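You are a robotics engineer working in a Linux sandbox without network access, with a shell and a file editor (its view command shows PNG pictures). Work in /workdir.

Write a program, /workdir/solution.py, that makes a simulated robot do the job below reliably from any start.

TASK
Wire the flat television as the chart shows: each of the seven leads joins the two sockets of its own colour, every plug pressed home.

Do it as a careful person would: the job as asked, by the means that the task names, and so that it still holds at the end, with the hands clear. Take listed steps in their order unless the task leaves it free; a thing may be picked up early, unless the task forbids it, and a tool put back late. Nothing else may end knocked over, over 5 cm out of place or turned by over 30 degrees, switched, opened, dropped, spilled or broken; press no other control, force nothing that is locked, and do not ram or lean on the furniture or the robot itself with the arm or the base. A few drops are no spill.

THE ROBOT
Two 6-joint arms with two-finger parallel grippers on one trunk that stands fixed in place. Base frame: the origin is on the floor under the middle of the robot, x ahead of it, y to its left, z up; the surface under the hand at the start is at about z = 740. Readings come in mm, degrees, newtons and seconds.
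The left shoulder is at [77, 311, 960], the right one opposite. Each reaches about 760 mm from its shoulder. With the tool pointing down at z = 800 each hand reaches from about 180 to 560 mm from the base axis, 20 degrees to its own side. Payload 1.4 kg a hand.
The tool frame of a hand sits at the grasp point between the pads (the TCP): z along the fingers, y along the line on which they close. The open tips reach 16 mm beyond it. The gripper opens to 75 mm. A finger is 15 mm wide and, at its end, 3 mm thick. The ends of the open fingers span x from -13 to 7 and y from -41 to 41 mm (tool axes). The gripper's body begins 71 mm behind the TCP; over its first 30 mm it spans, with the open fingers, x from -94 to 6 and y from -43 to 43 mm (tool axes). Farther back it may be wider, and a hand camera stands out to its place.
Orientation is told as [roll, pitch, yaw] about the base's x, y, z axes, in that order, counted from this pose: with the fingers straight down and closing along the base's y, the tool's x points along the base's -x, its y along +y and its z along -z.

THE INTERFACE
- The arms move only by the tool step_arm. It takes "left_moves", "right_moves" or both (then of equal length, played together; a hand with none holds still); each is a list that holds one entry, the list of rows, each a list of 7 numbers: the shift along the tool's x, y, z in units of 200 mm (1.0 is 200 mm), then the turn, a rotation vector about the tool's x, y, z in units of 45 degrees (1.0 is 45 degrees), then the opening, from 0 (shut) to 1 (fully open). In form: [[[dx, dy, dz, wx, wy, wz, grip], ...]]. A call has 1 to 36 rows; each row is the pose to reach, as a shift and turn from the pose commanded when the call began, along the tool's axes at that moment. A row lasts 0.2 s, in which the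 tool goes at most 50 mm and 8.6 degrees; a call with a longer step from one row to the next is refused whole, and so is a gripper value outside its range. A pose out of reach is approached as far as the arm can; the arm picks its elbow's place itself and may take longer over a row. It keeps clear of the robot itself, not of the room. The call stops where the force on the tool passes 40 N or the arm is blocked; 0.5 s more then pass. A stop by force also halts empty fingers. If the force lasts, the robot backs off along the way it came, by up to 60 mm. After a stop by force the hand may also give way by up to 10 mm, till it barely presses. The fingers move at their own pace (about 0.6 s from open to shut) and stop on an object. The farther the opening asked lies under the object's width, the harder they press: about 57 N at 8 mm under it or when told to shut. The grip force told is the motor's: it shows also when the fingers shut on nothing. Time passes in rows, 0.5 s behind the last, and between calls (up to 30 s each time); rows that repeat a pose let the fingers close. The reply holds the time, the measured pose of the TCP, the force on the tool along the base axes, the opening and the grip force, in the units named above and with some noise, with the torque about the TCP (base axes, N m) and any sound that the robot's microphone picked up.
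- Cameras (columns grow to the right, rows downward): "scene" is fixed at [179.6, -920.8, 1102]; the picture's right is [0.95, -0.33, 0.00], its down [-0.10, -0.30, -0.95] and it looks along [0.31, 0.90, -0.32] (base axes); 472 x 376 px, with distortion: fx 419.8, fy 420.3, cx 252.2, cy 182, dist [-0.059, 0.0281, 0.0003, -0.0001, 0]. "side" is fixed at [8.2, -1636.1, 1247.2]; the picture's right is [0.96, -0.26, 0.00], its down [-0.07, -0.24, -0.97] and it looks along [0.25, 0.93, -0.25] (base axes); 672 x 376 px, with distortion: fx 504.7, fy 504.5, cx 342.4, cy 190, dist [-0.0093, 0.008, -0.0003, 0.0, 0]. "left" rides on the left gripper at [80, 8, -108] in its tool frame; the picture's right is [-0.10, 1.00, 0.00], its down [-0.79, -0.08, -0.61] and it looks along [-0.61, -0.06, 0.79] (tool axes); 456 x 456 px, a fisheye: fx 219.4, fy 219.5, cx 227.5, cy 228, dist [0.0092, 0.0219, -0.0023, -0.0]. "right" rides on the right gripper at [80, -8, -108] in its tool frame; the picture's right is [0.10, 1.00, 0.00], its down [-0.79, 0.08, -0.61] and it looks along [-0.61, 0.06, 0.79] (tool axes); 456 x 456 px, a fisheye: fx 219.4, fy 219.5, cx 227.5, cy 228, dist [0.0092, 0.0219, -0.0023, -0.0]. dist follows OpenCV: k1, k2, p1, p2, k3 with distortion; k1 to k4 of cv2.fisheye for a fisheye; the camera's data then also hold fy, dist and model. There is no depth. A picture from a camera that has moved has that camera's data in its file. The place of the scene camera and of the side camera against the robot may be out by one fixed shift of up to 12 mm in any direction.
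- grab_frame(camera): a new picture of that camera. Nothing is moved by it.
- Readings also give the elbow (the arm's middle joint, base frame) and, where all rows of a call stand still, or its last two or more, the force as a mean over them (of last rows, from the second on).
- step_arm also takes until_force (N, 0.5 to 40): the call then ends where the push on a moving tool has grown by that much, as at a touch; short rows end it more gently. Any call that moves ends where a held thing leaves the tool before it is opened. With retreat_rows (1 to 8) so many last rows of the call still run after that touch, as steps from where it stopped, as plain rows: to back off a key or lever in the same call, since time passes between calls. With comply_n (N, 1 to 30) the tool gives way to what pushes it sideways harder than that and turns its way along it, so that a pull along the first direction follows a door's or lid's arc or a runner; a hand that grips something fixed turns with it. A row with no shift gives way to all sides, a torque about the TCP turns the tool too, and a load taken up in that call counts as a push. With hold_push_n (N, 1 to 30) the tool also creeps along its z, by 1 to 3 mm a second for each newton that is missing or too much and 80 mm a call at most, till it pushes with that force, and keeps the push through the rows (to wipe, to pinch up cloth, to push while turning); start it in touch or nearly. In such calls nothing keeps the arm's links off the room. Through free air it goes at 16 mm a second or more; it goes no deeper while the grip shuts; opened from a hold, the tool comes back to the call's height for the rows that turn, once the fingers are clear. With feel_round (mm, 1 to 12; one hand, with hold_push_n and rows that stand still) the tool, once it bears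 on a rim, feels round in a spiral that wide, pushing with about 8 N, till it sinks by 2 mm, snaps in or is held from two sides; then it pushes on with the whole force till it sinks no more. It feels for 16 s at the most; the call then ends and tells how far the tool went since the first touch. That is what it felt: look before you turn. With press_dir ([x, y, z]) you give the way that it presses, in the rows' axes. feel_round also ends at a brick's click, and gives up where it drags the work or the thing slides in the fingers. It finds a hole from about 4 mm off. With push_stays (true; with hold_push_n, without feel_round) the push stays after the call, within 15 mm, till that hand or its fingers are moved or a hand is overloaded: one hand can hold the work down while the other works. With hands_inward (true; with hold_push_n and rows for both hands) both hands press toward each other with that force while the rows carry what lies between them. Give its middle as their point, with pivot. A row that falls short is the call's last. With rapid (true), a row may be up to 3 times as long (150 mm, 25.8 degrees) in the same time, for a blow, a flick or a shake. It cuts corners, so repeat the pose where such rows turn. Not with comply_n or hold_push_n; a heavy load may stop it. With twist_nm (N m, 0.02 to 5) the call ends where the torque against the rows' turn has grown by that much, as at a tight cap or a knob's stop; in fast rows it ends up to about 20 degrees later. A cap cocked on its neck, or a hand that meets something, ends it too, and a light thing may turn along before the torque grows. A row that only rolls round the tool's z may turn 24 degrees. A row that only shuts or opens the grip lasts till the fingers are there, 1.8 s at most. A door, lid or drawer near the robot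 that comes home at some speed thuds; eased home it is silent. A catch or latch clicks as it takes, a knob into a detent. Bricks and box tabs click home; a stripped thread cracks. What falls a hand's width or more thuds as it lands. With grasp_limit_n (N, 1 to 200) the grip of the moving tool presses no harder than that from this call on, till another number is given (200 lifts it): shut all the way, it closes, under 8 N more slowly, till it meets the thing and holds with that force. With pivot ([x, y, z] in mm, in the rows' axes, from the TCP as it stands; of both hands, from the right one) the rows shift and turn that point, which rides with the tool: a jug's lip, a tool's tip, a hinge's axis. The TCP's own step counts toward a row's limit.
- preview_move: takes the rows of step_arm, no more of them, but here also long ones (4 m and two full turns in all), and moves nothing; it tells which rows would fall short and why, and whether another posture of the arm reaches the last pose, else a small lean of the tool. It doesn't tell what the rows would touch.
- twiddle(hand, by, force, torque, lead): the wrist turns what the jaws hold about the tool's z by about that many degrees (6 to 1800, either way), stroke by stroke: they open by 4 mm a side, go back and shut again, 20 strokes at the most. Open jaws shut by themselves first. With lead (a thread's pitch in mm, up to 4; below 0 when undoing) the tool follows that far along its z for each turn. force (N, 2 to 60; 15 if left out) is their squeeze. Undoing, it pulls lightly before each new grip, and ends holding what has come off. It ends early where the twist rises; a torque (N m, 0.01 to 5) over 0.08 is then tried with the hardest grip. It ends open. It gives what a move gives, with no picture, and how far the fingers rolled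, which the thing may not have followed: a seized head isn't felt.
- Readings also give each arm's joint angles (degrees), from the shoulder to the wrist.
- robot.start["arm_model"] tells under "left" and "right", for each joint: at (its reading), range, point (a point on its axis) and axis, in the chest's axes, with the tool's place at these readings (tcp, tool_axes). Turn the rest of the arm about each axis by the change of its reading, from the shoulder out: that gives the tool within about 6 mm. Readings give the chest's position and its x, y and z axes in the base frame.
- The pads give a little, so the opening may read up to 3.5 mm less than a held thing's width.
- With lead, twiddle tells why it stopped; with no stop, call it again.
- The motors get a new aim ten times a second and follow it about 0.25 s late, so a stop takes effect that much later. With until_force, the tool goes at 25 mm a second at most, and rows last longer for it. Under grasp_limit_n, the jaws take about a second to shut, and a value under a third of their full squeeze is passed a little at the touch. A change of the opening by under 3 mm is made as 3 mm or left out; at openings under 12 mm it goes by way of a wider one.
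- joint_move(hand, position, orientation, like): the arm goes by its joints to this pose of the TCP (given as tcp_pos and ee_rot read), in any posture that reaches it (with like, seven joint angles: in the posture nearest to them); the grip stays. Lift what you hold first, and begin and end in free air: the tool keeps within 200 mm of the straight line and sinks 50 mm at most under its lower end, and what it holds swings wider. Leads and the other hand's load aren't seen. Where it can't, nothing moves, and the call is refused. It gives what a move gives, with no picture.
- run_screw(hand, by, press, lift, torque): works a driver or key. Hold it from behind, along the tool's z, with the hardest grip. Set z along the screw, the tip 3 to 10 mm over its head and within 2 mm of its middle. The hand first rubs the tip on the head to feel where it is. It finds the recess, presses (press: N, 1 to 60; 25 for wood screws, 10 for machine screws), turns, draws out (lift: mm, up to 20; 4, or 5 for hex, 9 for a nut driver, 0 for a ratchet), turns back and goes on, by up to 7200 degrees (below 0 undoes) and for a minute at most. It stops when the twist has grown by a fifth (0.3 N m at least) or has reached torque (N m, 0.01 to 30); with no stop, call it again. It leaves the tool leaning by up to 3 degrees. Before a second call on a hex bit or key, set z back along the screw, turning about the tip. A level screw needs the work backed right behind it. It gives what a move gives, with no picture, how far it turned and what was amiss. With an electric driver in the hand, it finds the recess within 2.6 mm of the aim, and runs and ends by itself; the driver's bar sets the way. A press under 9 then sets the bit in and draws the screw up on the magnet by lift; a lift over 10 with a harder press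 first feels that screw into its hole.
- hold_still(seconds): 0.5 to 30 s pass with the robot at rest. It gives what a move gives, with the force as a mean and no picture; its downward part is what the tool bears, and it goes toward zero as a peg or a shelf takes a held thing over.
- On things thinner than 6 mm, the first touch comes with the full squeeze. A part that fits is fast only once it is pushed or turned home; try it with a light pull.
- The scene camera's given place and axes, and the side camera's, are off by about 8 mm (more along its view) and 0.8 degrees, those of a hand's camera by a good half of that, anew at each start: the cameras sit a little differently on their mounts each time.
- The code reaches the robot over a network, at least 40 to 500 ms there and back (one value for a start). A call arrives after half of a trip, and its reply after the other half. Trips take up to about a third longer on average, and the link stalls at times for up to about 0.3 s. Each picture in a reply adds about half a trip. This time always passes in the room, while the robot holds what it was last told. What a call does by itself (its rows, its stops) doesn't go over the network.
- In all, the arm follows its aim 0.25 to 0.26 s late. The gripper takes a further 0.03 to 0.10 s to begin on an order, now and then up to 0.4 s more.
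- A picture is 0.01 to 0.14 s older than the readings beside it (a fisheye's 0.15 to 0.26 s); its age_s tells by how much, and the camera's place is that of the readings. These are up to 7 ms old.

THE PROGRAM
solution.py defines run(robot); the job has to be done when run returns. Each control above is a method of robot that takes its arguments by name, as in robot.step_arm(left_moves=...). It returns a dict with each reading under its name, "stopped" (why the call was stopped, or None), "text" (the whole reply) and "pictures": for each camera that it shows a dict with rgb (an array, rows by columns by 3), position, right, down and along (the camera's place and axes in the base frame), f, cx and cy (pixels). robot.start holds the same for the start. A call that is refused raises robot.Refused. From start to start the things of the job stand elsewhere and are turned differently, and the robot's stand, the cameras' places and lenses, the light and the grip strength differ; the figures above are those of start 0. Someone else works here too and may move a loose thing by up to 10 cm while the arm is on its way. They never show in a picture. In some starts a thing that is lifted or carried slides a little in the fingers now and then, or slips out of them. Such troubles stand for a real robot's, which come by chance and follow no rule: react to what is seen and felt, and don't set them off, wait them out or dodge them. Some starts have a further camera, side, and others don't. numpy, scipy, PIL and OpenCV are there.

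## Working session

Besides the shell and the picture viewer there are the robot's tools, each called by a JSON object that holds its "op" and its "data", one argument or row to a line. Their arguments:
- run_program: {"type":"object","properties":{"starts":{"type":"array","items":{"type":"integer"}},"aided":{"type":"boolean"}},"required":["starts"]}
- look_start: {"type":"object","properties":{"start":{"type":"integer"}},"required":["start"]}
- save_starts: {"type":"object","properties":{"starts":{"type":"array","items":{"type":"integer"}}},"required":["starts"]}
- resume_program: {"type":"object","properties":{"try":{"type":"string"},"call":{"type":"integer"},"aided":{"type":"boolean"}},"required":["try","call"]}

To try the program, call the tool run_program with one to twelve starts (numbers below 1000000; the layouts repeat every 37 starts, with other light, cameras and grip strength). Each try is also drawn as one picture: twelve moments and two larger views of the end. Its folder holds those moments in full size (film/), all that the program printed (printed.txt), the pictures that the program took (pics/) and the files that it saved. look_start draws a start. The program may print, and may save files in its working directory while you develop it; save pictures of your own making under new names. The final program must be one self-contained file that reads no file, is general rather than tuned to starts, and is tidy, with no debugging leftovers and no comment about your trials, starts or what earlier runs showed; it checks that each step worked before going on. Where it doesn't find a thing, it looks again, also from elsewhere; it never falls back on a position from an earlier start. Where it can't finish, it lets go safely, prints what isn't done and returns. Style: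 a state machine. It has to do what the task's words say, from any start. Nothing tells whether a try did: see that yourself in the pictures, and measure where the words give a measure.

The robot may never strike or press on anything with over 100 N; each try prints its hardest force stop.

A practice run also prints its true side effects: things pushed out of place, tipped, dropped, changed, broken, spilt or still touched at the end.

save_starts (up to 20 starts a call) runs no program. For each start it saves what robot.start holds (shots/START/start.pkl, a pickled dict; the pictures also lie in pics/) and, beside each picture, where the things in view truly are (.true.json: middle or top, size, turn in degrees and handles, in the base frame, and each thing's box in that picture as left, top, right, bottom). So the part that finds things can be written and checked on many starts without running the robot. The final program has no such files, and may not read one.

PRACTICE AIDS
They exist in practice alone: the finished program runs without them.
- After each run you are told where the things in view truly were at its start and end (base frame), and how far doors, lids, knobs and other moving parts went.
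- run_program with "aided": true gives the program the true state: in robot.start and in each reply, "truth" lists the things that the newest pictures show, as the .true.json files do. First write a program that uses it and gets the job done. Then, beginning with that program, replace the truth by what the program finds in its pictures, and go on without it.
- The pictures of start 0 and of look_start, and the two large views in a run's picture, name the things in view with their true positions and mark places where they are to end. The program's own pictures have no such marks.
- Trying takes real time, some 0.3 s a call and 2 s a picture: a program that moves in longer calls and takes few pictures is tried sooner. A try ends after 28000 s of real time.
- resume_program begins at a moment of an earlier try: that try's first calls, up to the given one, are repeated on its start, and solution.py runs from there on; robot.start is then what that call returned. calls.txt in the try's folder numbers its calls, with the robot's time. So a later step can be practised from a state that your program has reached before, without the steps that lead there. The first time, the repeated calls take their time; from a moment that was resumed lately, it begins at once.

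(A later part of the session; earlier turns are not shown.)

```bash
cd /workdir && cat src/d_move.py src/z_run.py; cat dev/hook.py; cat dev/x5.py; cat build.sh
```

```text
# ---------------------------------------------------------------- moving

FRICTION = np.array([0.4, 1.1, 0.8, 0.8, 0.8, 0.6])
PLAY = np.array([0.6, 0.8, 0.8, 1.5, 1.3, 2.0])
SAG = np.array([0, -0.5, -0.3, 0.2, 0, 0])
FULL_OPEN = 75.0
PARK = {hand: shift(300, 430 * SIDE[hand], 1020) @ DOWN for hand in HANDS}


class Setback(Exception):
    """A step did not work out; the state machine looks again and decides anew."""


def read_pose(reading, hand):
    rot = Rotation.from_euler("xyz", reading[hand + "_ee_rot"], degrees=True).as_matrix()
    return frame(rot, reading[hand + "_tcp_pos"]) @ DOWN


def picture_pose(picture):
    u, _, v = np.linalg.svd(np.array([picture["right"], picture["down"], picture["along"]], float).T)
    return frame(u @ v, picture["position"])


def table_colour(view):
    """The colour that a neutral grey as bright as the table has in this picture."""
    pixels = view.rgb[view.free[..., 0] > 0]
    red, blue = (pixels[:, i] / (pixels[:, 1] + 1) for i in (0, 2))
    pixels = pixels[(red > 0.8) & (red < 1.15) & (blue > 0.78) & (blue < 1.12)]
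    return np.median(pixels[pixels[:, 1] >= np.percentile(pixels[:, 1], 60)], 0) / TABLE_TINT


class Arms:
    """Both arms, commanded in joint angles, and their cameras."""

    def __init__(self, robot):
        self.robot, self.reading = robot, robot.start
        self.snapped, self.plugs_home = False, 0
        self.offset = {hand: np.zeros(6) for hand in HANDS}
        self.aim = {hand: self.joints(hand) for hand in HANDS}
        self.opening = {hand: FULL_OPEN for hand in HANDS}
        self.sag = {hand: SAG.copy() for hand in HANDS}
        self.mount = {hand: inv(read_pose(robot.start, hand)) @ picture_pose(robot.start["pictures"][hand])
                      for hand in HANDS}
        self.balance = {hand: np.ones(3) for hand in HANDS}

    def joints(self, hand):
        return inverse(hand, read_pose(self.reading, hand))[0] + self.offset[hand]

    def tool(self, hand):
        return forward(hand, self.joints(hand))

    def gap(self, hand):
        return self.reading[hand + "_finger_gap"]

    def correct(self, offsets):
        """From now on, count each arm's joint angles with these offsets to its readings."""
        for hand in HANDS:
            self.aim[hand] = self.aim[hand] + offsets[hand] - self.offset[hand]
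        self.offset = offsets

    def call(self, control, **arguments):
        """Use one of the robot's controls, and listen: a plug snaps as it goes home, and pops as it comes out."""
        reply = getattr(self.robot, control)(**arguments)
        sounds = " ".join(line for line in reply["text"].split("\n") if "heard" in line)
        self.snapped |= "snap" in sounds
        self.plugs_home += sounds.count("snap") - sounds.count("pop")
        return reply

    def look(self, hand):
        self.picture = self.call("grab_frame", camera=hand)["pictures"][hand]
        return View(self.picture, self.tool(hand), self.mount[hand], self.gap(hand), self.balance[hand])

    def calibrate(self, hand):
        """Find a camera's colour cast and its place on the hand; it has to look at the table."""
        self.balance[hand] = np.ones(3)
        self.balance[hand] = table_colour(self.look(hand))
        view = View(self.picture, self.tool(hand), self.mount[hand], self.gap(hand), self.balance[hand])
        mount, found = calibrate_mount(view, self.mount[hand])
        if found > 0.6:
            self.mount[hand] = mount
        return found > 0.6

    def jump(self, hand, pose):
        """Go to a pose, as the readings count it, by an absolute command, which later steps count from."""
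        angles = Rotation.from_matrix((pose @ DOWN)[:3, :3]).as_euler("xyz", degrees=True)
        self.reading = self.call("joint_move", hand=hand, position=place(pose).tolist(), orientation=angles.tolist(),
                                 like=list(self.reading[hand + "_joint angles"]))
        self.aim[hand] = inverse(hand, pose)[0] + self.offset[hand]

    def pin(self, hand, q):
        """Aim an arm anew at joint angles close to its own, since a move that was cut short leaves the aims unknown."""
        self.aim[hand] = self.joints(hand)
        with suppress(self.robot.Refused):
            self.jump(hand, forward(hand, np.clip(q - self.offset[hand], JOINT_LOW + 2, JOINT_HIGH - 2)))

    def play(self, rows, firm=False):
        """Send rows of joint aims, equally many for each hand named; a firm move may be cut short."""
        for first in range(0, len(next(iter(rows.values()))), 36):
            moves, last = {}, {}
            for hand, aims in rows.items():
                aims = np.clip(aims[first:first + 36] - self.offset[hand], JOINT_LOW + 1, JOINT_HIGH - 1)
                steps = inv(forward(hand, self.aim[hand] - self.offset[hand])) @ forward(hand, aims)
                moves[hand + "_moves"] = [[[*map(float, untwist(step) / ([200] * 3 + [45] * 3)),
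                                            self.opening[hand] / FULL_OPEN] for step in steps]]
                last[hand] = aims[-1] + self.offset[hand]
            self.reading = self.call("step_arm", **moves)
            self.aim.update(last)
            stopped = self.reading["stopped"] or "hand out of reach" in self.reading["text"] and "out of reach"
            if stopped:
                for hand in HANDS:
                    self.pin(hand, self.joints(hand) if hand in rows else self.aim[hand])
                if firm and "left the tool" not in stopped and "other arm" not in stopped:
                    return
                raise Setback(f"a move was stopped ({stopped})")

    def sweep(self, stations, step=36.0, hold=1, firm=False):
        """Pass through joint angles, in step for the hands named, in rows that the robot accepts."""
        rows = {hand: [self.aim[hand]] for hand in stations}
        for goals in zip(*stations.values()):
            goals, count = {hand: goal + self.sag[hand] for hand, goal in zip(stations, goals)}, 1
            for hand, goal in goals.items():
                poses = forward(hand, np.linspace(rows[hand][-1], goal, 5))
                hops = np.array([untwist(hop) for hop in inv(poses[:-1]) @ poses[1:]])
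                count = max(count, np.ceil(4 * max(norm(hops[:, :3]).max() / step, norm(hops[:, 3:]).max() / 7.6)))
            for hand, goal in goals.items():
                rows[hand] += list(np.linspace(rows[hand][-1], goal, int(count) + 1)[1:])
        self.play({hand: aims[1:] + aims[-1:] * hold for hand, aims in rows.items()}, firm)

    def glide(self, hand, *poses, step=25.0):
        self.sweep({hand: list(inverse(hand, np.array(poses))[0])}, step, firm=True)

    def run_up(self, hand, pose, start):
        """The joint steps from a pose back to a start, each long enough to take up the joint's play."""
        away = inverse(hand, start)[0] - inverse(hand, pose)[0]
        return np.where(away < 0, -1, 1) * np.maximum(np.abs(away), PLAY)

    def close_in(self, hand, pose, away):
        """Reach a pose closely: back off, then creep up, so that friction acts the same way each time."""
        goal, drag = inverse(hand, pose)[0], -np.sign(away) * FRICTION
        creep = [goal + drag + away * share for share in (0.85, 0.6, 0.38, 0.2, 0.08, 0)]
        self.sweep({hand: [goal + away - drag] * 2 + creep}, 20, hold=2)
        self.sag[hand] = np.clip(self.sag[hand] + 0.6 * (goal - self.joints(hand)), SAG - 2.5 * PLAY, SAG + 2.5 * PLAY)

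    def push(self, hand, *stages):
        """Lead the soft joints beyond poses, so that the hand presses; a stage is (pose, point, force, rows)."""
        aims = [self.aim[hand] - self.sag[hand]]
        for pose, point, force, rows in stages:
            q = inverse(hand, pose)[0]
            aims += list(np.linspace(aims[-1], q + pressing(hand, q, point, force), rows + 1)[1:])
        self.sweep({hand: aims[1:]}, hold=2, firm=True)

    def grip(self, hand, opening):
        self.opening[hand] = opening
        self.play({hand: [self.aim[hand]] * 6})




def run(robot):
    Job(robot).run()


# ---- development hooks
import pickle, time, traceback
np.set_printoptions(precision=1, suppress=True, linewidth=200)
LOGF = open('log.txt', 'w'); LOOKS = []; J = [None]; NCALL = [0]; CAP = [99999]; WALL = Counter()
def log(*a):
    t = J[0].arms.reading['time_s'] if J[0] else 0
    print(f'{t:6.1f} #{NCALL[0]}', *a, file=LOGF, flush=True)
class Proxy:
    def __init__(s, r): s.r = r; s.start = r.start; s.Refused = r.Refused; s.truth = r.start.get('truth')
    def __getattr__(s, n):
        def f(**k):
            if NCALL[0] >= CAP[0]: raise KeyError('cap')
            t0 = time.time(); rep = getattr(s.r, n)(**k); NCALL[0] += 1; WALL[n] += time.time() - t0; WALL['n' + n] += 1
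            if rep.get('truth'): s.truth = rep['truth']
            odd = [l for l in rep['text'].split('\n') if l and not l.startswith(('time_s', 'left_', 'right_', 'chest', 'stops so far', 'left joints allow', 'right joints allow', 'head pan'))]
            if odd and n != 'grab_frame': log('   TEXT', n, odd)
            return rep
        return f
_look = Arms.look
def look(s, h):
    v = _look(s, h); p = dict(s.picture); p['rgb'] = None
    v.rec = dict(n=NCALL[0], h=h, pic=p, tool=v.tool, mount=s.mount[h], gap=v.gap, bal=s.balance[h], fits=[], truth=s.robot.truth, state=STATE[0], colour=J[0].colour, tv=J[0].room.tv)
    LOOKS.append(v.rec); return v
Arms.look = look
_fp = find_plug
def find_plug(view, colour, prior, spread):
    pose, f = _fp(view, colour, prior, spread); view.rec['fits'].append(('plug', colour, prior, np.array(spread), pose, f))
    T = [np.array(t['centre']) for t in view.rec['truth'] or [] if t['name'] == colour + ' plug']
    c = put(pose, [(0, 0, 3.5)])[0]
    log('   plug', view.rec['h'][0], f'{f:.2f}', 'in tool', place(inv(view.tool) @ pose), round(Hold(inv(view.tool) @ pose).tilt), round(roll_between(turn(Y, Hold(inv(view.tool) @ pose).tilt), inv(view.tool) @ pose)), 'd', untwist(inv(prior) @ pose), 'err', min((c - t for t in T), key=norm) if T else '')
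    return pose, f
_fl = find_lead
def find_lead(view, colour, *a, **k):
    p, sc = _fl(view, colour, *a, **k); view.rec['fits'].append(('lead', colour, p, sc))
    if sc > .3: log('   lead', colour, round(sc, 2), p[0], p[-1])
    return p, sc
_ft = find_tv
def find_tv(view, *a):
    p, f = _ft(view, *a); view.rec['fits'].append(('tv', p, f)); log('   tv', round(f, 2), untwist(p)); return p, f
_op = optimise
def optimise(cost, centre, *a):
    t = time.process_time(); x, c = _op(cost, centre, *a)
    if c > .3: log('   opt', len(x), round(c, 2), x if len(x) < 7 else '', round(time.process_time() - t, 1))
    return x, c
STATE = ['']
def wrap(cls, name, after=None, state=False):
    f = getattr(cls, name)
    def g(s, *a, **k):
        if state: STATE[0] = name; log(name.upper(), s.colour, s.hand, round(s.wanted.tilt) if s.wanted and name[:4] == 'take' else '', s.berth.name if s.berth and name != 'recover' else '', {h: (round(v.tilt), round(v.front), 'wn'[not v.wide]) for h, v in s.holds.items()})
        try: r = f(s, *a, **k)
        except Setback as e:
            if state: log('SETBACK', e)
            raise
        if after: after(s, r, *a)
        return r
    g.__name__ = name; setattr(cls, name, g)
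for n in ('survey', 'fetch', 'take_hanging', 'take_over', 'seat', 'release', 'unplug', 'lay_down', 'recover', 'finish', 'inspect'):
    if hasattr(Job, n): wrap(Job, n, state=True)
def true_plug(j, near):
    T = [t for t in j.arms.robot.truth or [] if t['name'] == j.colour + ' plug']
    return min(T, key=lambda t: norm(np.array(t['centre']) - near)) if T else None
def _sight(s, r):
    b = s.berth
    LOOKS[-1]['fits'].append(('tv', s.seen_tv, 1)); LOOKS[-1]['berth'] = (b.hand, b.colour, b.index, b.yaw, b.hold.tilt)
    pl = s.arms.tool(b.hand) @ s.holds[b.hand].plug
    p = inv(b.mouth(s.seen_tv)) @ pl @ inv(inv(b.mouth(s.seen_tv)) @ frame(b.seated(s.seen_tv)[:3, :3]))
    t = true_plug(s, place(pl))
    log('  tip', r[0], 'h %.1f' % (r[0][2] - r[0][0] * r[1][2] / r[1][0]), 'rot', untwist(p)[3:], *(('true', b.mouth(s.seen_tv)[:3, :3].T @ (t['centre'] + 13.5 * pl[:3, 2] - place(b.mouth(s.seen_tv))), t['yaw'], t['tilt']) if t else ()))
wrap(Job, 'sight', _sight)
wrap(Job, 'press', lambda s, r: log(' PRESS', r))
wrap(Job, 'enter', lambda s, r, aim, leans: log(' ENTER', aim, leans, put(inv(s.berth.mouth(s.seen_tv)) @ s.arms.tool(s.berth.hand) @ s.holds[s.berth.hand].plug, [PLUG_TIP * Z])[0], bool(r)))
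wrap(Arms, 'grip', lambda s, r, h, o: log('  grip', h, o, 'gap', s.gap(h), 'z', place(s.tool(h))))
wrap(Arms, 'push', lambda s, r, h, *st: log('  push', st[-1][2], 'F', np.array(s.reading[h + '_force'])))
wrap(Job, 'plan_offer', lambda s, r, *a: log('  offer %.2f' % r[0], place(r[1]).round(), np.round(attitude_angles(r[1]))))
wrap(Job, 'plan_grip', lambda s, r, *a: log('  gripcost %.2f' % r[0]))
wrap(Job, 'plan_pass', lambda s, r, *a: log('  pass %.2f' % r[0], place(r[1]).round(), np.round(attitude_angles(r[1])), np.round(attitude_angles(r[2]))))
wrap(Job, 'plan_pick', lambda s, r, h, *a: r[0] < 9 and log('  pick', h, '%.2f' % r[0], place(r[1]).round(), round(r[2].tilt), r[2].wide))
wrap(Job, 'plan_lowering', lambda s, r, h, *a: log('  lower', h, place(r).round(), np.round(attitude_angles(r))))
wrap(Job, 'feel', lambda s, r, *a: log(' FEEL', s.depth))
wrap(Job, 'rise', lambda s, r, h: log('  rise lag', norm(put(s.arms.tool(h), [0 * Z, CAMERA]) - put(forward(h, s.arms.aim[h] - s.arms.sag[h]), [0 * Z, CAMERA]))))
_play = Arms.play
def play(s, rows, *a):
    try: _play(s, rows, *a)
    finally:
        if 'other arm' in s.reading['text']:
            P = {h: Posture(h, np.array(rows[h]) if h in rows else s.aim[h][None], 20) for h in HANDS}
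            log('   ARMS dist', P['left'].distance(P['right'].balls, RADII).round())
Arms.play = play
def devrun(robot, main):
    t = time.process_time(); J[0] = Job(Proxy(robot))
    try: main(J[0])
    except Exception as e: print(repr(e)[:150]); log(traceback.format_exc())
    pickle.dump(LOOKS, open('L.pkl', 'wb'))
    print('seated', len(J[0].room.seated), 'cpu', round(time.process_time() - t)); log('WALL', {k: round(v) for k, v in WALL.items()})
_print = print
def print(*a, **k):
    if k or not str(a[0]).split(',')[0] in (*SOCKETS, 'start'): _print(*a, **k)
LAYOUTS = {0: [('blu', 357, 267), ('blu', 600, 248), ('bro', 500, -335), ('bro', 706, -254), ('ora', 306, 286), ('ora', 524, 391), ('red', 470, -473), ('red', 712, -388), ('yel', 410, 295), ('yel', 666, 287)], 1: [('blu', 308, 380), ('blu', 533, 285), ('bro', 353, -213), ('bro', 565, -275), ('ora', 354, 487), ('ora', 595, 489), ('red', 315, -370), ('red', 570, -340), ('yel', 194, 406), ('yel', 450, 393)], 2: [('blu', 271, 285), ('blu', 514, 280), ('bro', 195, -192), ('bro', 387, -302), ('ora', 304, 448), ('ora', 534, 521), ('red', 299, -326), ('red', 546, -392), ('yel', 200, 376), ('yel', 455, 357)], 3: [('blu', 180, 354), ('blu', 423, 362), ('bro', 206, -185), ('bro', 423, -224), ('ora', 198, 542), ('ora', 440, 535), ('red', 380, -278), ('red', 636, -276), ('yel', 210, 389), ('yel', 466, 374)], 4: [('blu', 384, 263), ('blu', 627, 252), ('bro', 384, -377), ('bro', 604, -354), ('ora', 297, 327), ('ora', 518, 424), ('red', 472, -375), ('red', 728, -390), ('yel', 380, 311), ('yel', 637, 297)], 5: [('blu', 202, 419), ('blu', 440, 364), ('bro', 307, -204), ('bro', 524, -246), ('ora', 201, 559), ('ora', 439, 517), ('red', 192, -275), ('red', 446, -244), ('yel', 306, 376), ('yel', 560, 370)], 6: [('blu', 231, 300), ('blu',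 474, 318), ('bro', 389, -269), ('bro', 572, -145), ('ora', 201, 378), ('ora', 425, 468), ('red', 300, -302), ('red', 536, -399), ('yel', 298, 335), ('yel', 551, 376)], 7: [('blu', 256, 404), ('blu', 497, 367), ('bro', 309, -254), ('bro', 528, -283), ('ora', 401, 548), ('ora', 641, 518), ('red', 241, -363), ('red', 496, -333), ('yel', 227, 456), ('yel', 480, 414)], 8: [('blu', 275, 352), ('blu', 518, 356), ('bro', 281, -154), ('bro', 469, -271), ('ora', 391, 533), ('ora', 629, 491), ('red', 339, -317), ('red', 589, -264), ('yel', 342, 315), ('yel', 583, 402)], 9: [('blu', 332, 345), ('blu', 573, 311), ('bro', 526, -340), ('bro', 712, -221), ('ora', 329, 491), ('ora', 570, 465), ('red', 372, -355), ('red', 627, -383), ('yel', 337, 389), ('yel', 592, 359)], 10: [('blu', 414, 292), ('blu', 657, 276), ('bro', 296, -233), ('bro', 509, -287), ('ora', 480, 440), ('ora', 719, 406), ('red', 377, -330), ('red', 629, -283), ('yel', 281, 304), ('yel', 535, 335)], 11: [('blu', 393, 267), ('blu', 636, 271), ('bro', 461, -334), ('bro', 674, -274), ('ora', 448, 325), ('ora', 688, 292), ('red', 429, -430), ('red', 663, -326), ('yel', 293, 312), ('yel', 536, 234)], 12: [('blu', 435, 329), ('blu', 653, 427), ('bro', 429, -265), ('bro', 650, -257), ('ora', 281, 400), ('ora', 521, 427), ('red', 340, -361), ('red', 596, -367), ('yel', 409, 400), ('yel', 653, 322)], 13: [('blu', 302, 396), ('blu', 544, 368), ('bro', 296, -231), ('bro', 514, -193), ('ora', 398, 607), ('ora', 609, 489), ('red', 444, -226), ('red', 671, -343), ('yel', 422, 421), ('yel', 678, 420)], 14: [('blu', 285, 349), ('blu', 528, 340), ('bro', 266, -243), ('bro', 486, -221), ('ora', 405, 438), ('ora', 645, 438), ('red', 405, -327), ('red', 657, -370), ('yel', 396, 358), ('yel', 541, 525)], 15: [('blu', 458, 318), ('blu', 697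, 270), ('bro', 383, -230), ('bro', 581, -322), ('ora', 405, 431), ('ora', 644, 464), ('red', 405, -310), ('red', 659, -339), ('yel', 524, 370), ('yel', 766, 285)], 16: [('blu', 190, 387), ('blu', 433, 401), ('bro', 243, -229), ('bro', 462, -203), ('ora', 219, 618), ('ora', 443, 526), ('red', 382, -272), ('red', 637, -289), ('yel', 367, 428), ('yel', 604, 527)], 17: [('blu', 404, 246), ('blu', 647, 239), ('bro', 306, -314), ('bro', 520, -370), ('ora', 305, 344), ('ora', 544, 315), ('red', 396, -350), ('red', 644, -411), ('yel', 424, 295), ('yel', 658, 193)], 18: [('blu', 368, 380), ('blu', 611, 364), ('bro', 281, -149), ('bro', 493, -158), ('ora', 193, 547), ('ora', 434, 533), ('red', 327, -268), ('red', 572, -340), ('yel', 204, 389), ('yel', 447, 472)], 19: [('blu', 339, 286), ('blu', 581, 314), ('bro', 448, -288), ('bro', 668, -269), ('ora', 324, 432), ('ora', 559, 488), ('red', 320, -308), ('red', 576, -287), ('yel', 338, 341), ('yel', 576, 436)]}
def layout(robot):
    mine = {(t['name'][:3], int(t['centre'][0]), int(t['centre'][1])) for t in robot.start.get('truth') or []}
    return max(LAYOUTS, key=lambda k: len(mine & set(LAYOUTS[k])))
_fh = find_hands
def find_hands(views, skew, slack):
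    s, f = _fh(views, skew, slack); log('   hands %.2f' % f, 'skew', skew, '->', s, 'giver in tool', put(inv(views[0].tool), [place(views[1].tool) + s])[0])
    views[0].rec['hands'] = (s, f); return s, f
_rp = rate_plugged
def rate_plugged(view, colour, socket):
    r = _rp(view, colour, socket)
    if r is not None: view.rec.setdefault('rated', []).append((colour, int(np.argmin([norm(place(socket) - place(J[0].room.socket(colour, i))) for i in (0, 1)])), r))
    return r
def _insp(s, r):
    R = {}
    for l in LOOKS[-16:]:
        for c, i, v in l.get('rated', []) if l['state'] == 'inspect' else []: R.setdefault(c[:3] + str(i), []).append(v)
    log(' RATED', len(s.room.seated), ' '.join(f'{k}:{np.mean(v):.2f}/{len(v)}' for k, v in sorted(R.items(), key=lambda kv: np.mean(kv[1]))))
wrap(Job, 'inspect', _insp)
_po = plan_order
def plan_order(room):
    p = _po(room); log(p, J[0].arms.offset); return p
def run(robot):
    CAP[0] = 1600
    devrun(robot, lambda j: j.run())
#!/bin/bash
cd /workdir; cat src/[a-w]_*.py > dev/lib.py
if [ -z "$1" ]; then cat dev/lib.py src/z_run.py > solution.py; else cat dev/lib.py dev/hook.py $1 > solution.py; fi
python -m py_compile solution.py; python -m pyflakes solution.py 2>/dev/null | head
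python3 - <<'PY'
import re
s=open('solution.py').read(); open('solution.py','w').write(re.sub(r'\n{4,}','\n\n\n',s))
PY
```

```bash
cd /workdir && cat src/e_cell.py
```

```text
# ---------------------------------------------------------------- both arms and the lead between them

class Cell:
    """The arms in the room, what they hold of the lead at hand, and the moves that have to respect both."""

    def __init__(self, robot):
        self.arms, self.room = Arms(robot), Room()
        self.colour, self.holds = None, {}

    def posture(self, hand):
        return Posture(hand, self.arms.joints(hand), self.arms.opening[hand])

    def anchors(self):
        """The backs of this lead's seated plugs."""
        return [place(self.room.socket(*key)) + (SEAT_HEIGHT + PLUG_BACK) * Z
                for key in self.room.seated if key[0] == self.colour]

    def length(self):
        """The cable's free length, which is less while it is wound round a finger."""
        return cable_length(self.colour) - 45 * any("hang" in hold.unfit for hold in self.holds.values())

    def looping(self, tools):
        """The cost of bending the lead towards a loop between the two hands; it would keep the kink."""
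        (start, out), (end, back) = (self.holds[hand].outlet(tools[hand]) for hand in HANDS)
        span = (end - start) / cable_length(self.colour)
        bending = 8 - 4 * (out * back).sum(-1) + 12 * (span * (span - out + back)).sum(-1)
        return 0.3 * lack(norm(span), 0.45) + 0.4 * lack(14 - bending, 6)

    def load_cost(self, postures):
        """The cost of pulling the held lead taut, of catching it with a hand, or of dragging it over things."""
        tools = {hand: postures[hand].tool for hand in self.holds}
        ends, cost = [self.holds[hand].outlet(tool)[0] for hand, tool in tools.items()] + self.anchors(), 0
        if tools and len(ends) > 1:
            cost = 3 * lack(self.length() - norm(ends[0] - ends[1]), 25)
        if len(tools) == 2:
            cost += self.looping(tools)
            cost += 2 * sum(self.holds[hand].winding(tools[hand], end) for hand, end in zip(tools, ends[::-1]))
        elif tools:
            (hand, tool), = tools.items()
            cable = self.free_cable(hand, tool)[..., 3::3, :]
            cost += 2 * self.holds[hand].winding(tool, cable[..., -1, :])
            cost += 0.5 * lack(postures[OTHER[hand]].distance(cable, 12), 15)
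            cost += (len(ends) == 1) * lack(self.room.headroom(cable[..., -1, :]) - PLUG_BACK - PLUG_TIP, 70)
        return cost

    def travel(self, goals, load=True):
        """Bring the hands to their goals by a way that keeps clear of everything; an arm without a goal stays."""
        start = np.concatenate([self.arms.joints(hand) for hand in HANDS])
        end = np.concatenate([inverse(hand, goals[hand])[0] if hand in goals else self.arms.joints(hand)
                              for hand in HANDS])
        free = np.repeat([hand in goals for hand in HANDS], 6)

        def course(x, count):
            t = np.linspace(0, 1, count + 2)[1:-1, None]
            paced = t + np.tanh(x[:, None, 12:]).repeat(6, -1) * np.sin(np.pi * t) / np.pi
            return start + (end - start) * paced + free * x[:, None, :12] * np.sqrt(np.sin(np.pi * t))

        def cost(x):
            q = course(x, 11)
            postures = {hand: Posture(hand, q[..., 6 * i:6 * i + 6], self.arms.opening[hand])
                        for i, hand in enumerate(HANDS)}
            total = sum(self.room.strain(postures[hand]) for hand in goals)
            total += postures["left"].crowding(postures["right"])
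            total += load * self.load_cost(postures)
            return total.mean(-1) + 0.15 * total.max(-1) + np.square(x[:, :12] / 100).sum(-1)

        x, spread = np.zeros(14), np.array([8, 8, 10, 12, 10, 12] * 2 + [0.7, 0.7])
        for enough, width, count in ((0.04, 1, 160), (0.45, 2, 400), (0.7, 2.5, 400)):
            if cost(x[None])[0] > enough:
                x, _ = optimise(cost, x, width * spread, count)
        count = int(np.clip(np.abs(end - start).max() / 8 + np.abs(x[:12]).max() / 3, 1, 9))
        q = np.vstack([course(x[None], count)[0], end])
        self.arms.sweep({hand: list(q[:, 6 * i:6 * i + 6]) for i, hand in enumerate(HANDS) if hand in goals})

    def viewpoint(self, hand, target, distance, yaw=0.0, pitch=0.0):
        """A pose, near the one asked for, from which the hand's camera has a free view of the target."""
        def poses(x):
            return shift(target) @ attitude(x[:, 0], x[:, 1]) @ shift(-CAMERA - x[:, 2:] * unit(Z - 0.12 * X))

        def cost(x):
            posture = Posture.at(hand, poses(x), self.arms.opening[hand])
            crowding = (OTHER[hand] in self.holds) * posture.crowding(self.posture(OTHER[hand]), 60)
            return self.room.strain(posture, 45) + crowding + 0.05 * np.square((x - wanted) / spread).sum(-1)

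        wanted, spread = np.array([yaw, pitch, distance]), np.array([30, 15, 40.0])
        return poses(optimise(cost, wanted, spread, 100)[0][None])[0]

    def look_at(self, hand, target, distance, yaw=0.0, pitch=0.0):
        """Take a picture of the target; the other hand makes way unless it holds the lead."""
        idle = {other: PARK[other] for other in HANDS if other not in self.holds}
        self.travel({**idle, hand: self.viewpoint(hand, target, distance, yaw, pitch)})
        return self.arms.look(hand)

    def free_cable(self, hand, tool):
        """Points on the cable from a hand to the lead's other plug, which is seated or hangs."""
        hold, anchors = self.holds[hand], self.anchors()
        start, way = hold.outlet(tool)
        if anchors:
            return cable_curve(start, way, anchors[0], Z, 13)
        return cable_curve(start, 0.45 * way, place(hold.far(tool, self.colour)) + PLUG_BACK * Z, Z, 13)

    def offering(self, holder, tool):
        """The cost of going to a stack of poses and holding the lead out there, and points on its free cable.

        A loose lead is best held well over the table, so that it would not fall to the floor if it slipped.
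        """
        room, hold = self.room, self.holds[holder]
        posture, cable = Posture.at(holder, tool, 8), self.free_cable(holder, tool)
        way = forward(holder, np.linspace(posture.q, self.arms.joints(holder), 4, endpoint=False))
        cost = room.strain(posture) + room.strain(Posture.at(holder, tool @ shift(0, 0, -45), 26))
        cost += 0.3 * lack(posture.distance(cable[:, 4:], 2), 15)
        cost += 0.8 * hold.winding(way, next(iter(self.anchors()), place(way) - 200 * Z)).max(0)
        if self.anchors():
            return cost + 2 * lack(self.length() - curve_length(cable) + 5, 22), cable
        cost += lack(room.clearance(cable[:, -1]), 125) + lack(room.headroom(cable[:, -1]), 85)
        return cost + hold.draping(tool) + 0.6 * lack(cable[..., 0].min(-1) - TABLE_EDGE, 150), cable

    def meeting(self, holder, tool, plug, wanted):
        """For a stack of offers, and the poses that the plug may have in each: the other hand's cost and grip."""
        offer, pose = Posture.at(holder, tool, 8), plug @ inv(wanted.plug)
        postures = [Posture.at(OTHER[holder], pose @ shift(0, 0, -back), TAKE_GAP) for back in (0, 55)]
        return sum(self.room.strain(posture) + posture.jostling(offer) for posture in postures), pose

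    def reaching(self, holder, tool, plug, wanted):
        """The same for a hanging plug, which gives way if the gripper's body meets its cable."""
        cost, pose = self.meeting(holder, tool, plug, wanted)
        if self.colour == "white":
            cost += 0.3 * self.room.before_chart(put(pose, [CAMERA])[..., 0, :], place(plug))
        start, way = self.holds[holder].outlet(tool)
        cable = cable_curve(start, 0.45 * way, place(plug) - PLUG_BACK * plug[..., :3, 2], -0.3 * plug[..., :3, 2], 17)
        return cost + 1.5 * lack(box_distance(put(inv(pose), cable), *BEHIND_FINGERS).min(-1), 22), pose

    def plan_offer(self, holder, wanted, seen=None):
        """The cost, and poses of the holder, of the plug that hangs from it, and of the other hand as it grips.

        The cable twists as the holder turns, which makes the plug's roll a matter of chance.
        """
        hold, side, now = self.holds[holder], SIDE[holder], self.arms.tool(holder)
        drift = np.eye(4) if seen is None else inv(hold.far(now, self.colour)) @ seen
        usual, spread = np.array([350, 40 * side, 1040, -75 * side, 45, 0]), np.array([60, 70, 35, 35, 20, 55.0])
        spins = np.arange(-60, 91, 30)[:, None]

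        def rate(x):
            tool = shift(x[:, :3]) @ attitude(*x[:, 3:].T)
            plug = hold.far(tool, self.colour) @ drift
            cost = self.offering(holder, tool)[0] + 0.004 * np.square((x - usual) / spread).sum(-1)
            spun = frame((turn(Z, spins) @ plug)[..., :3, :3], place(plug))
            grips, poses = self.reaching(holder, tool, np.concatenate([spun, spun @ turn(Z, 180)]), wanted)
            turned = norm((tool - now)[:, 2, :3])
            if seen is not None:
                cost += np.square((inverse(holder, tool)[0] - self.arms.joints(holder)) / 250).sum(-1)
                cost += 0.3 * np.square(turned)
            doubt = 1000 if seen is None else 10 + 35 * turned + 0.1 * norm(place(tool - now))
            chances = np.exp(-np.square(spins / doubt) / 2)
            risks = 1.2 * np.tanh(np.minimum(grips[:6], grips[6:]) / 1.2)
            cost += (chances * risks).sum(0) / chances.sum(0) + 0.05 * grips.min(0)
            return cost, tool, plug, poses[grips.argmin(0), np.arange(len(x))]

        if seen is not None:
            return best_of(rate, [np.r_[place(now), attitude_angles(now)]], spread, 200)
        starts = [usual + [0, 0, 40, yaw * side, -5, roll * side] for yaw, roll in ((0, 0), (50, 110), (110, -70))]
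        return best_of(rate, starts, spread, 100)

    def plan_grip(self, hand, wanted, plug):
        """The cost and pose of the best grip on a hanging plug; the pads square one that is a little askew."""
        askew = np.array([*product((-1, 0, 1), (-0.5, 0, 1), np.linspace(-1, 1, 7))])
        turns = askew * [12, 8, 10 if wanted.wide else 16] @ turn(Z, 0 if wanted.wide else 90)[:3, :3]
        plugs = np.concatenate([plug @ turn(Z, roll) @ turn(-turns) for roll in (0, 180)])
        costs, poses = self.reaching(OTHER[hand], self.arms.tool(OTHER[hand])[None], plugs[:, None], wanted)
        costs = costs[:, 0] + np.tile(np.square(askew) @ [0.3, 0.2, 0.2], 2)
        best = np.argmin(costs + 0.05 * np.square(poses[:, 0] - self.arms.tool(hand))[:, :3, :3].sum((1, 2)))
        return costs[best], poses[best, 0]

    def plan_pass(self, holder, wanted):
        """The cost, and poses of the holder and of the other hand as that takes the plug out of its fingers.

        The cable must neither hide the plug from that hand nor be in its way.
        """
        hold, side, anchors = self.holds[holder], SIDE[holder], self.anchors()
        usual = np.r_[anchors[0] + 140 * Z if anchors else (350, 0, 1040), -75 * side, 60, 0]

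        def rate(x):
            tool = shift(x[:, :3]) @ attitude(*x[:, 3:].T)
            cost, cable = self.offering(holder, tool)
            grips, poses = self.meeting(holder, tool, tool @ hold.plug @ turn(Z, [[0], [180]]), wanted)
            eye = put(poses, [CAMERA - 20 * Z])
            sight = eye + np.linspace(0, 0.8, 5)[:, None] * (put(tool, [place(hold.plug)]) - eye)
            grips += 0.5 * lack(norm(cable[:, 2:, None] - sight[:, :, None]).min((2, 3)), 30)
            grips += 0.3 * np.tanh(lack(Posture.at(OTHER[holder], poses, TAKE_GAP).distance(cable[:, 3:], 2), 15))
            grips += 1.5 * wanted.winding(poses, cable[:, -1])
            cost += grips.min(0) + np.square((inverse(holder, tool)[0] - self.arms.joints(holder)) / 400).sum(-1)
            return cost, tool, poses[grips.argmin(0), np.arange(len(x))]

        starts = [usual + [0, 0, 0, yaw * side, 0, roll] for yaw in (-25, 40) for roll in (-110, 0, 110)]
        return best_of(rate, starts, np.array([70, 70, 30, 30, 25, 45.0]), 160)

    def plan_pick(self, hand, view, plug, wide, effort):
        """The cost, pose and hold of the best grip on a lying plug; effort(hand, hold) is what a hold leaves to do."""
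        room, pitch = self.room, np.degrees(np.arcsin(-plug[2, 2])) * (abs(plug[2, 2]) > 0.35)
        tilts = np.r_[54:127:11] if pitch else np.r_[54:127:11, -100:-49:10]
        holds = [Hold.usual(wide, tilt) for tilt in tilts]
        axis = shift(place(plug)) @ turn(Z, heading(plug[:3, 2])) @ turn(Y, 90 + pitch)
        tool = axis @ turn(Z, 180 * (tilts > 0) + 90 * (not wide)) @ inv(np.array([hold.plug for hold in holds]))
        posture = Posture.at(hand, tool, PICK_GAP)
        fingers = put(tool, [(x, y, z) for x, _, z, _ in FINGER_BALLS[:6] for y in (-19, -15, -11, 11, 15, 19)])
        under = fingers * [1, 1, 0] + (plug[2, 3] - 2) * Z
        crowded = (clutter(view, self.colour, under) * ramp(fingers[..., 2] - plug[2, 3], 16, 4)).sum(-1)
        if room.off_tv(place(plug)) < 0:
            beside = posture.distance(put(room.tv, [(*xy, -5) for pair in SOCKETS.values() for xy in pair]), 11)
        else:
            beside = (room.clearance(posture.balls, False) - RADII).min(-1)
        cost = (room.strain(posture, 12, FINGERS) + room.strain(Posture.at(hand, shift(0, 0, 60) @ tool, PICK_GAP))
                + 3 * lack(beside, 6) + np.tanh(crowded / 6) + np.square((np.abs(tilts) + pitch - 85) / 90)
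                + [effort(hand, hold) for hold in holds])
        best = np.argmin(cost)
        return cost[best], tool[best], holds[best]

    def plan_glance(self, hand, tool, plug, grip, aside=True):
        """A pose near a grip from which the hand sees the plug that hangs from the other tool, clear of the fingers.

        From aside, it sees the tilt that the plug would have in that grip.
        """
        x = np.array([*product((0, -25, -50), range(-70, 71, 35), (-60, -85), range(-70, 71, 10))], float)
        poses = plug @ turn(Z, x[:, 3]) @ inv(plug) @ grip @ shift(x[:, :3])
        posture, holder, eye = Posture.at(hand, poses, TAKE_GAP), Posture.at(OTHER[hand], tool, 8), put(poses, [CAMERA])
        sight = eye + np.linspace(0, 0.8, 7)[:, None] * (place(plug) - eye)
        cost = (self.room.strain(posture) + posture.crowding(holder, 25) + lack(holder.distance(sight, 0), 20)
                + lack(posture.distance(self.free_cable(OTHER[hand], tool)[4:], 2), 45)
                + 4 * aside * lack(np.abs(unit(place(plug) - eye[:, 0]) @ grip[:3, 1]), 0.85)
                + np.square((x + [50, 0, 70, 0]) / [90, 400, 200, 200]).sum(-1))
        return poses[np.argmin(cost)]

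    def plan_lowering(self, hand, tool):
        """A pose in which a hand's end of the lead hangs almost straight down from the other hand at this pose."""
        hold, other, now = self.holds[hand], self.holds[OTHER[hand]], {name: self.arms.joints(name) for name in HANDS}
        keeper, (start, out) = Posture.at(OTHER[hand], tool, 2), other.outlet(tool)
        length, spread = cable_length(self.colour), np.array([40, 40, 10, 10, 120.0])

        def rate(x):
            line = shift(start) @ DOWN @ turn(x[:, :3] * [1, 1, 0])
            bend = np.arccos(np.clip(line[:, :3, 2] @ out, -1, 1))
            plug = (line @ shift(0, 0, length - 25 - 20 * (bend - np.sin(bend)))
                    @ turn(x[:, 2:] * [1, 1, 0]) @ turn(Z, x[:, 4]) @ shift(0, 0, PLUG_BACK))
            pose = plug @ inv(hold.plug)
            postures = [Posture.at(hand, pose @ shift(0, 0, -back), 26) for back in (0, 45)]
            cost = 1.5 * sum(self.room.strain(posture) + keeper.crowding(posture) for posture in postures)
            cost += lack(self.room.headroom(place(plug)), 60) + 0.04 * np.square(x[:, :4] / spread[:4]).sum(-1)
            cost += lack(keeper.distance(put(line, np.outer((0.3, 0.5, 0.7), length * Z)), 2), 10)
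            for share in (0.35, 0.65):
                on_the_way = {posture.hand: forward(posture.hand, share * posture.q + (1 - share) * now[posture.hand])
                              for posture in (keeper, postures[0])}
                cost += self.looping(on_the_way) / 2
            return cost + np.square((postures[0].q - now[hand]) / 500).sum(-1), pose

        return best_of(rate, np.outer(range(0, 360, 90), np.eye(5)[4]), spread, 120)[1]

    def plan_escort(self, berth, sides, slack=15):
        """The pose in which the helper keeps its end of the lead slack while the other hand seats its plug."""
        helper, tv = OTHER[berth.hand], self.room.tv
        busy = [berth.postures(tv, lean).q for lean in sides]
        busy += [berth.aims(tv, np.outer((12, 30), berth.thrust(tv)[1])).q]
        busy += [berth.aims(tv, berth.cornering(np.sign(lean)), LEAN, lean).q for lean in sides]
        busy, hold = Posture(berth.hand, np.vstack(busy)[:, None], 22), self.holds[helper]
        back = place(berth.seated(tv)) + PLUG_BACK * Z
        usual = np.r_[back + [0, 80 * SIDE[helper], 110], -75 * SIDE[helper], 60, 0]
        spread = np.array([55, 55, 30, 35, 22, 45.0])

        def cost(x):
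            tool = shift(x[:, :3]) @ attitude(*x[:, 3:].T)
            posture = Posture.at(helper, tool, self.arms.opening[helper])
            cable = cable_curve(*hold.outlet(tool), back, Z)
            spare = self.length() - curve_length(cable)
            return (self.room.strain(posture) + posture.crowding(busy, 50).max(0) + 2 * lack(spare + 20 - slack, 20)
                    + hold.winding(tool, back) + berth.hold.winding(busy.tool, cable[:, 0]).max(0)
                    + lack(self.room.headroom(place(tool @ hold.plug)), 60)
                    + 0.02 * np.square((x - usual) / spread).sum(-1))

        x, _ = optimise(cost, usual, spread)
        return shift(x[:3]) @ attitude(*x[3:])
```

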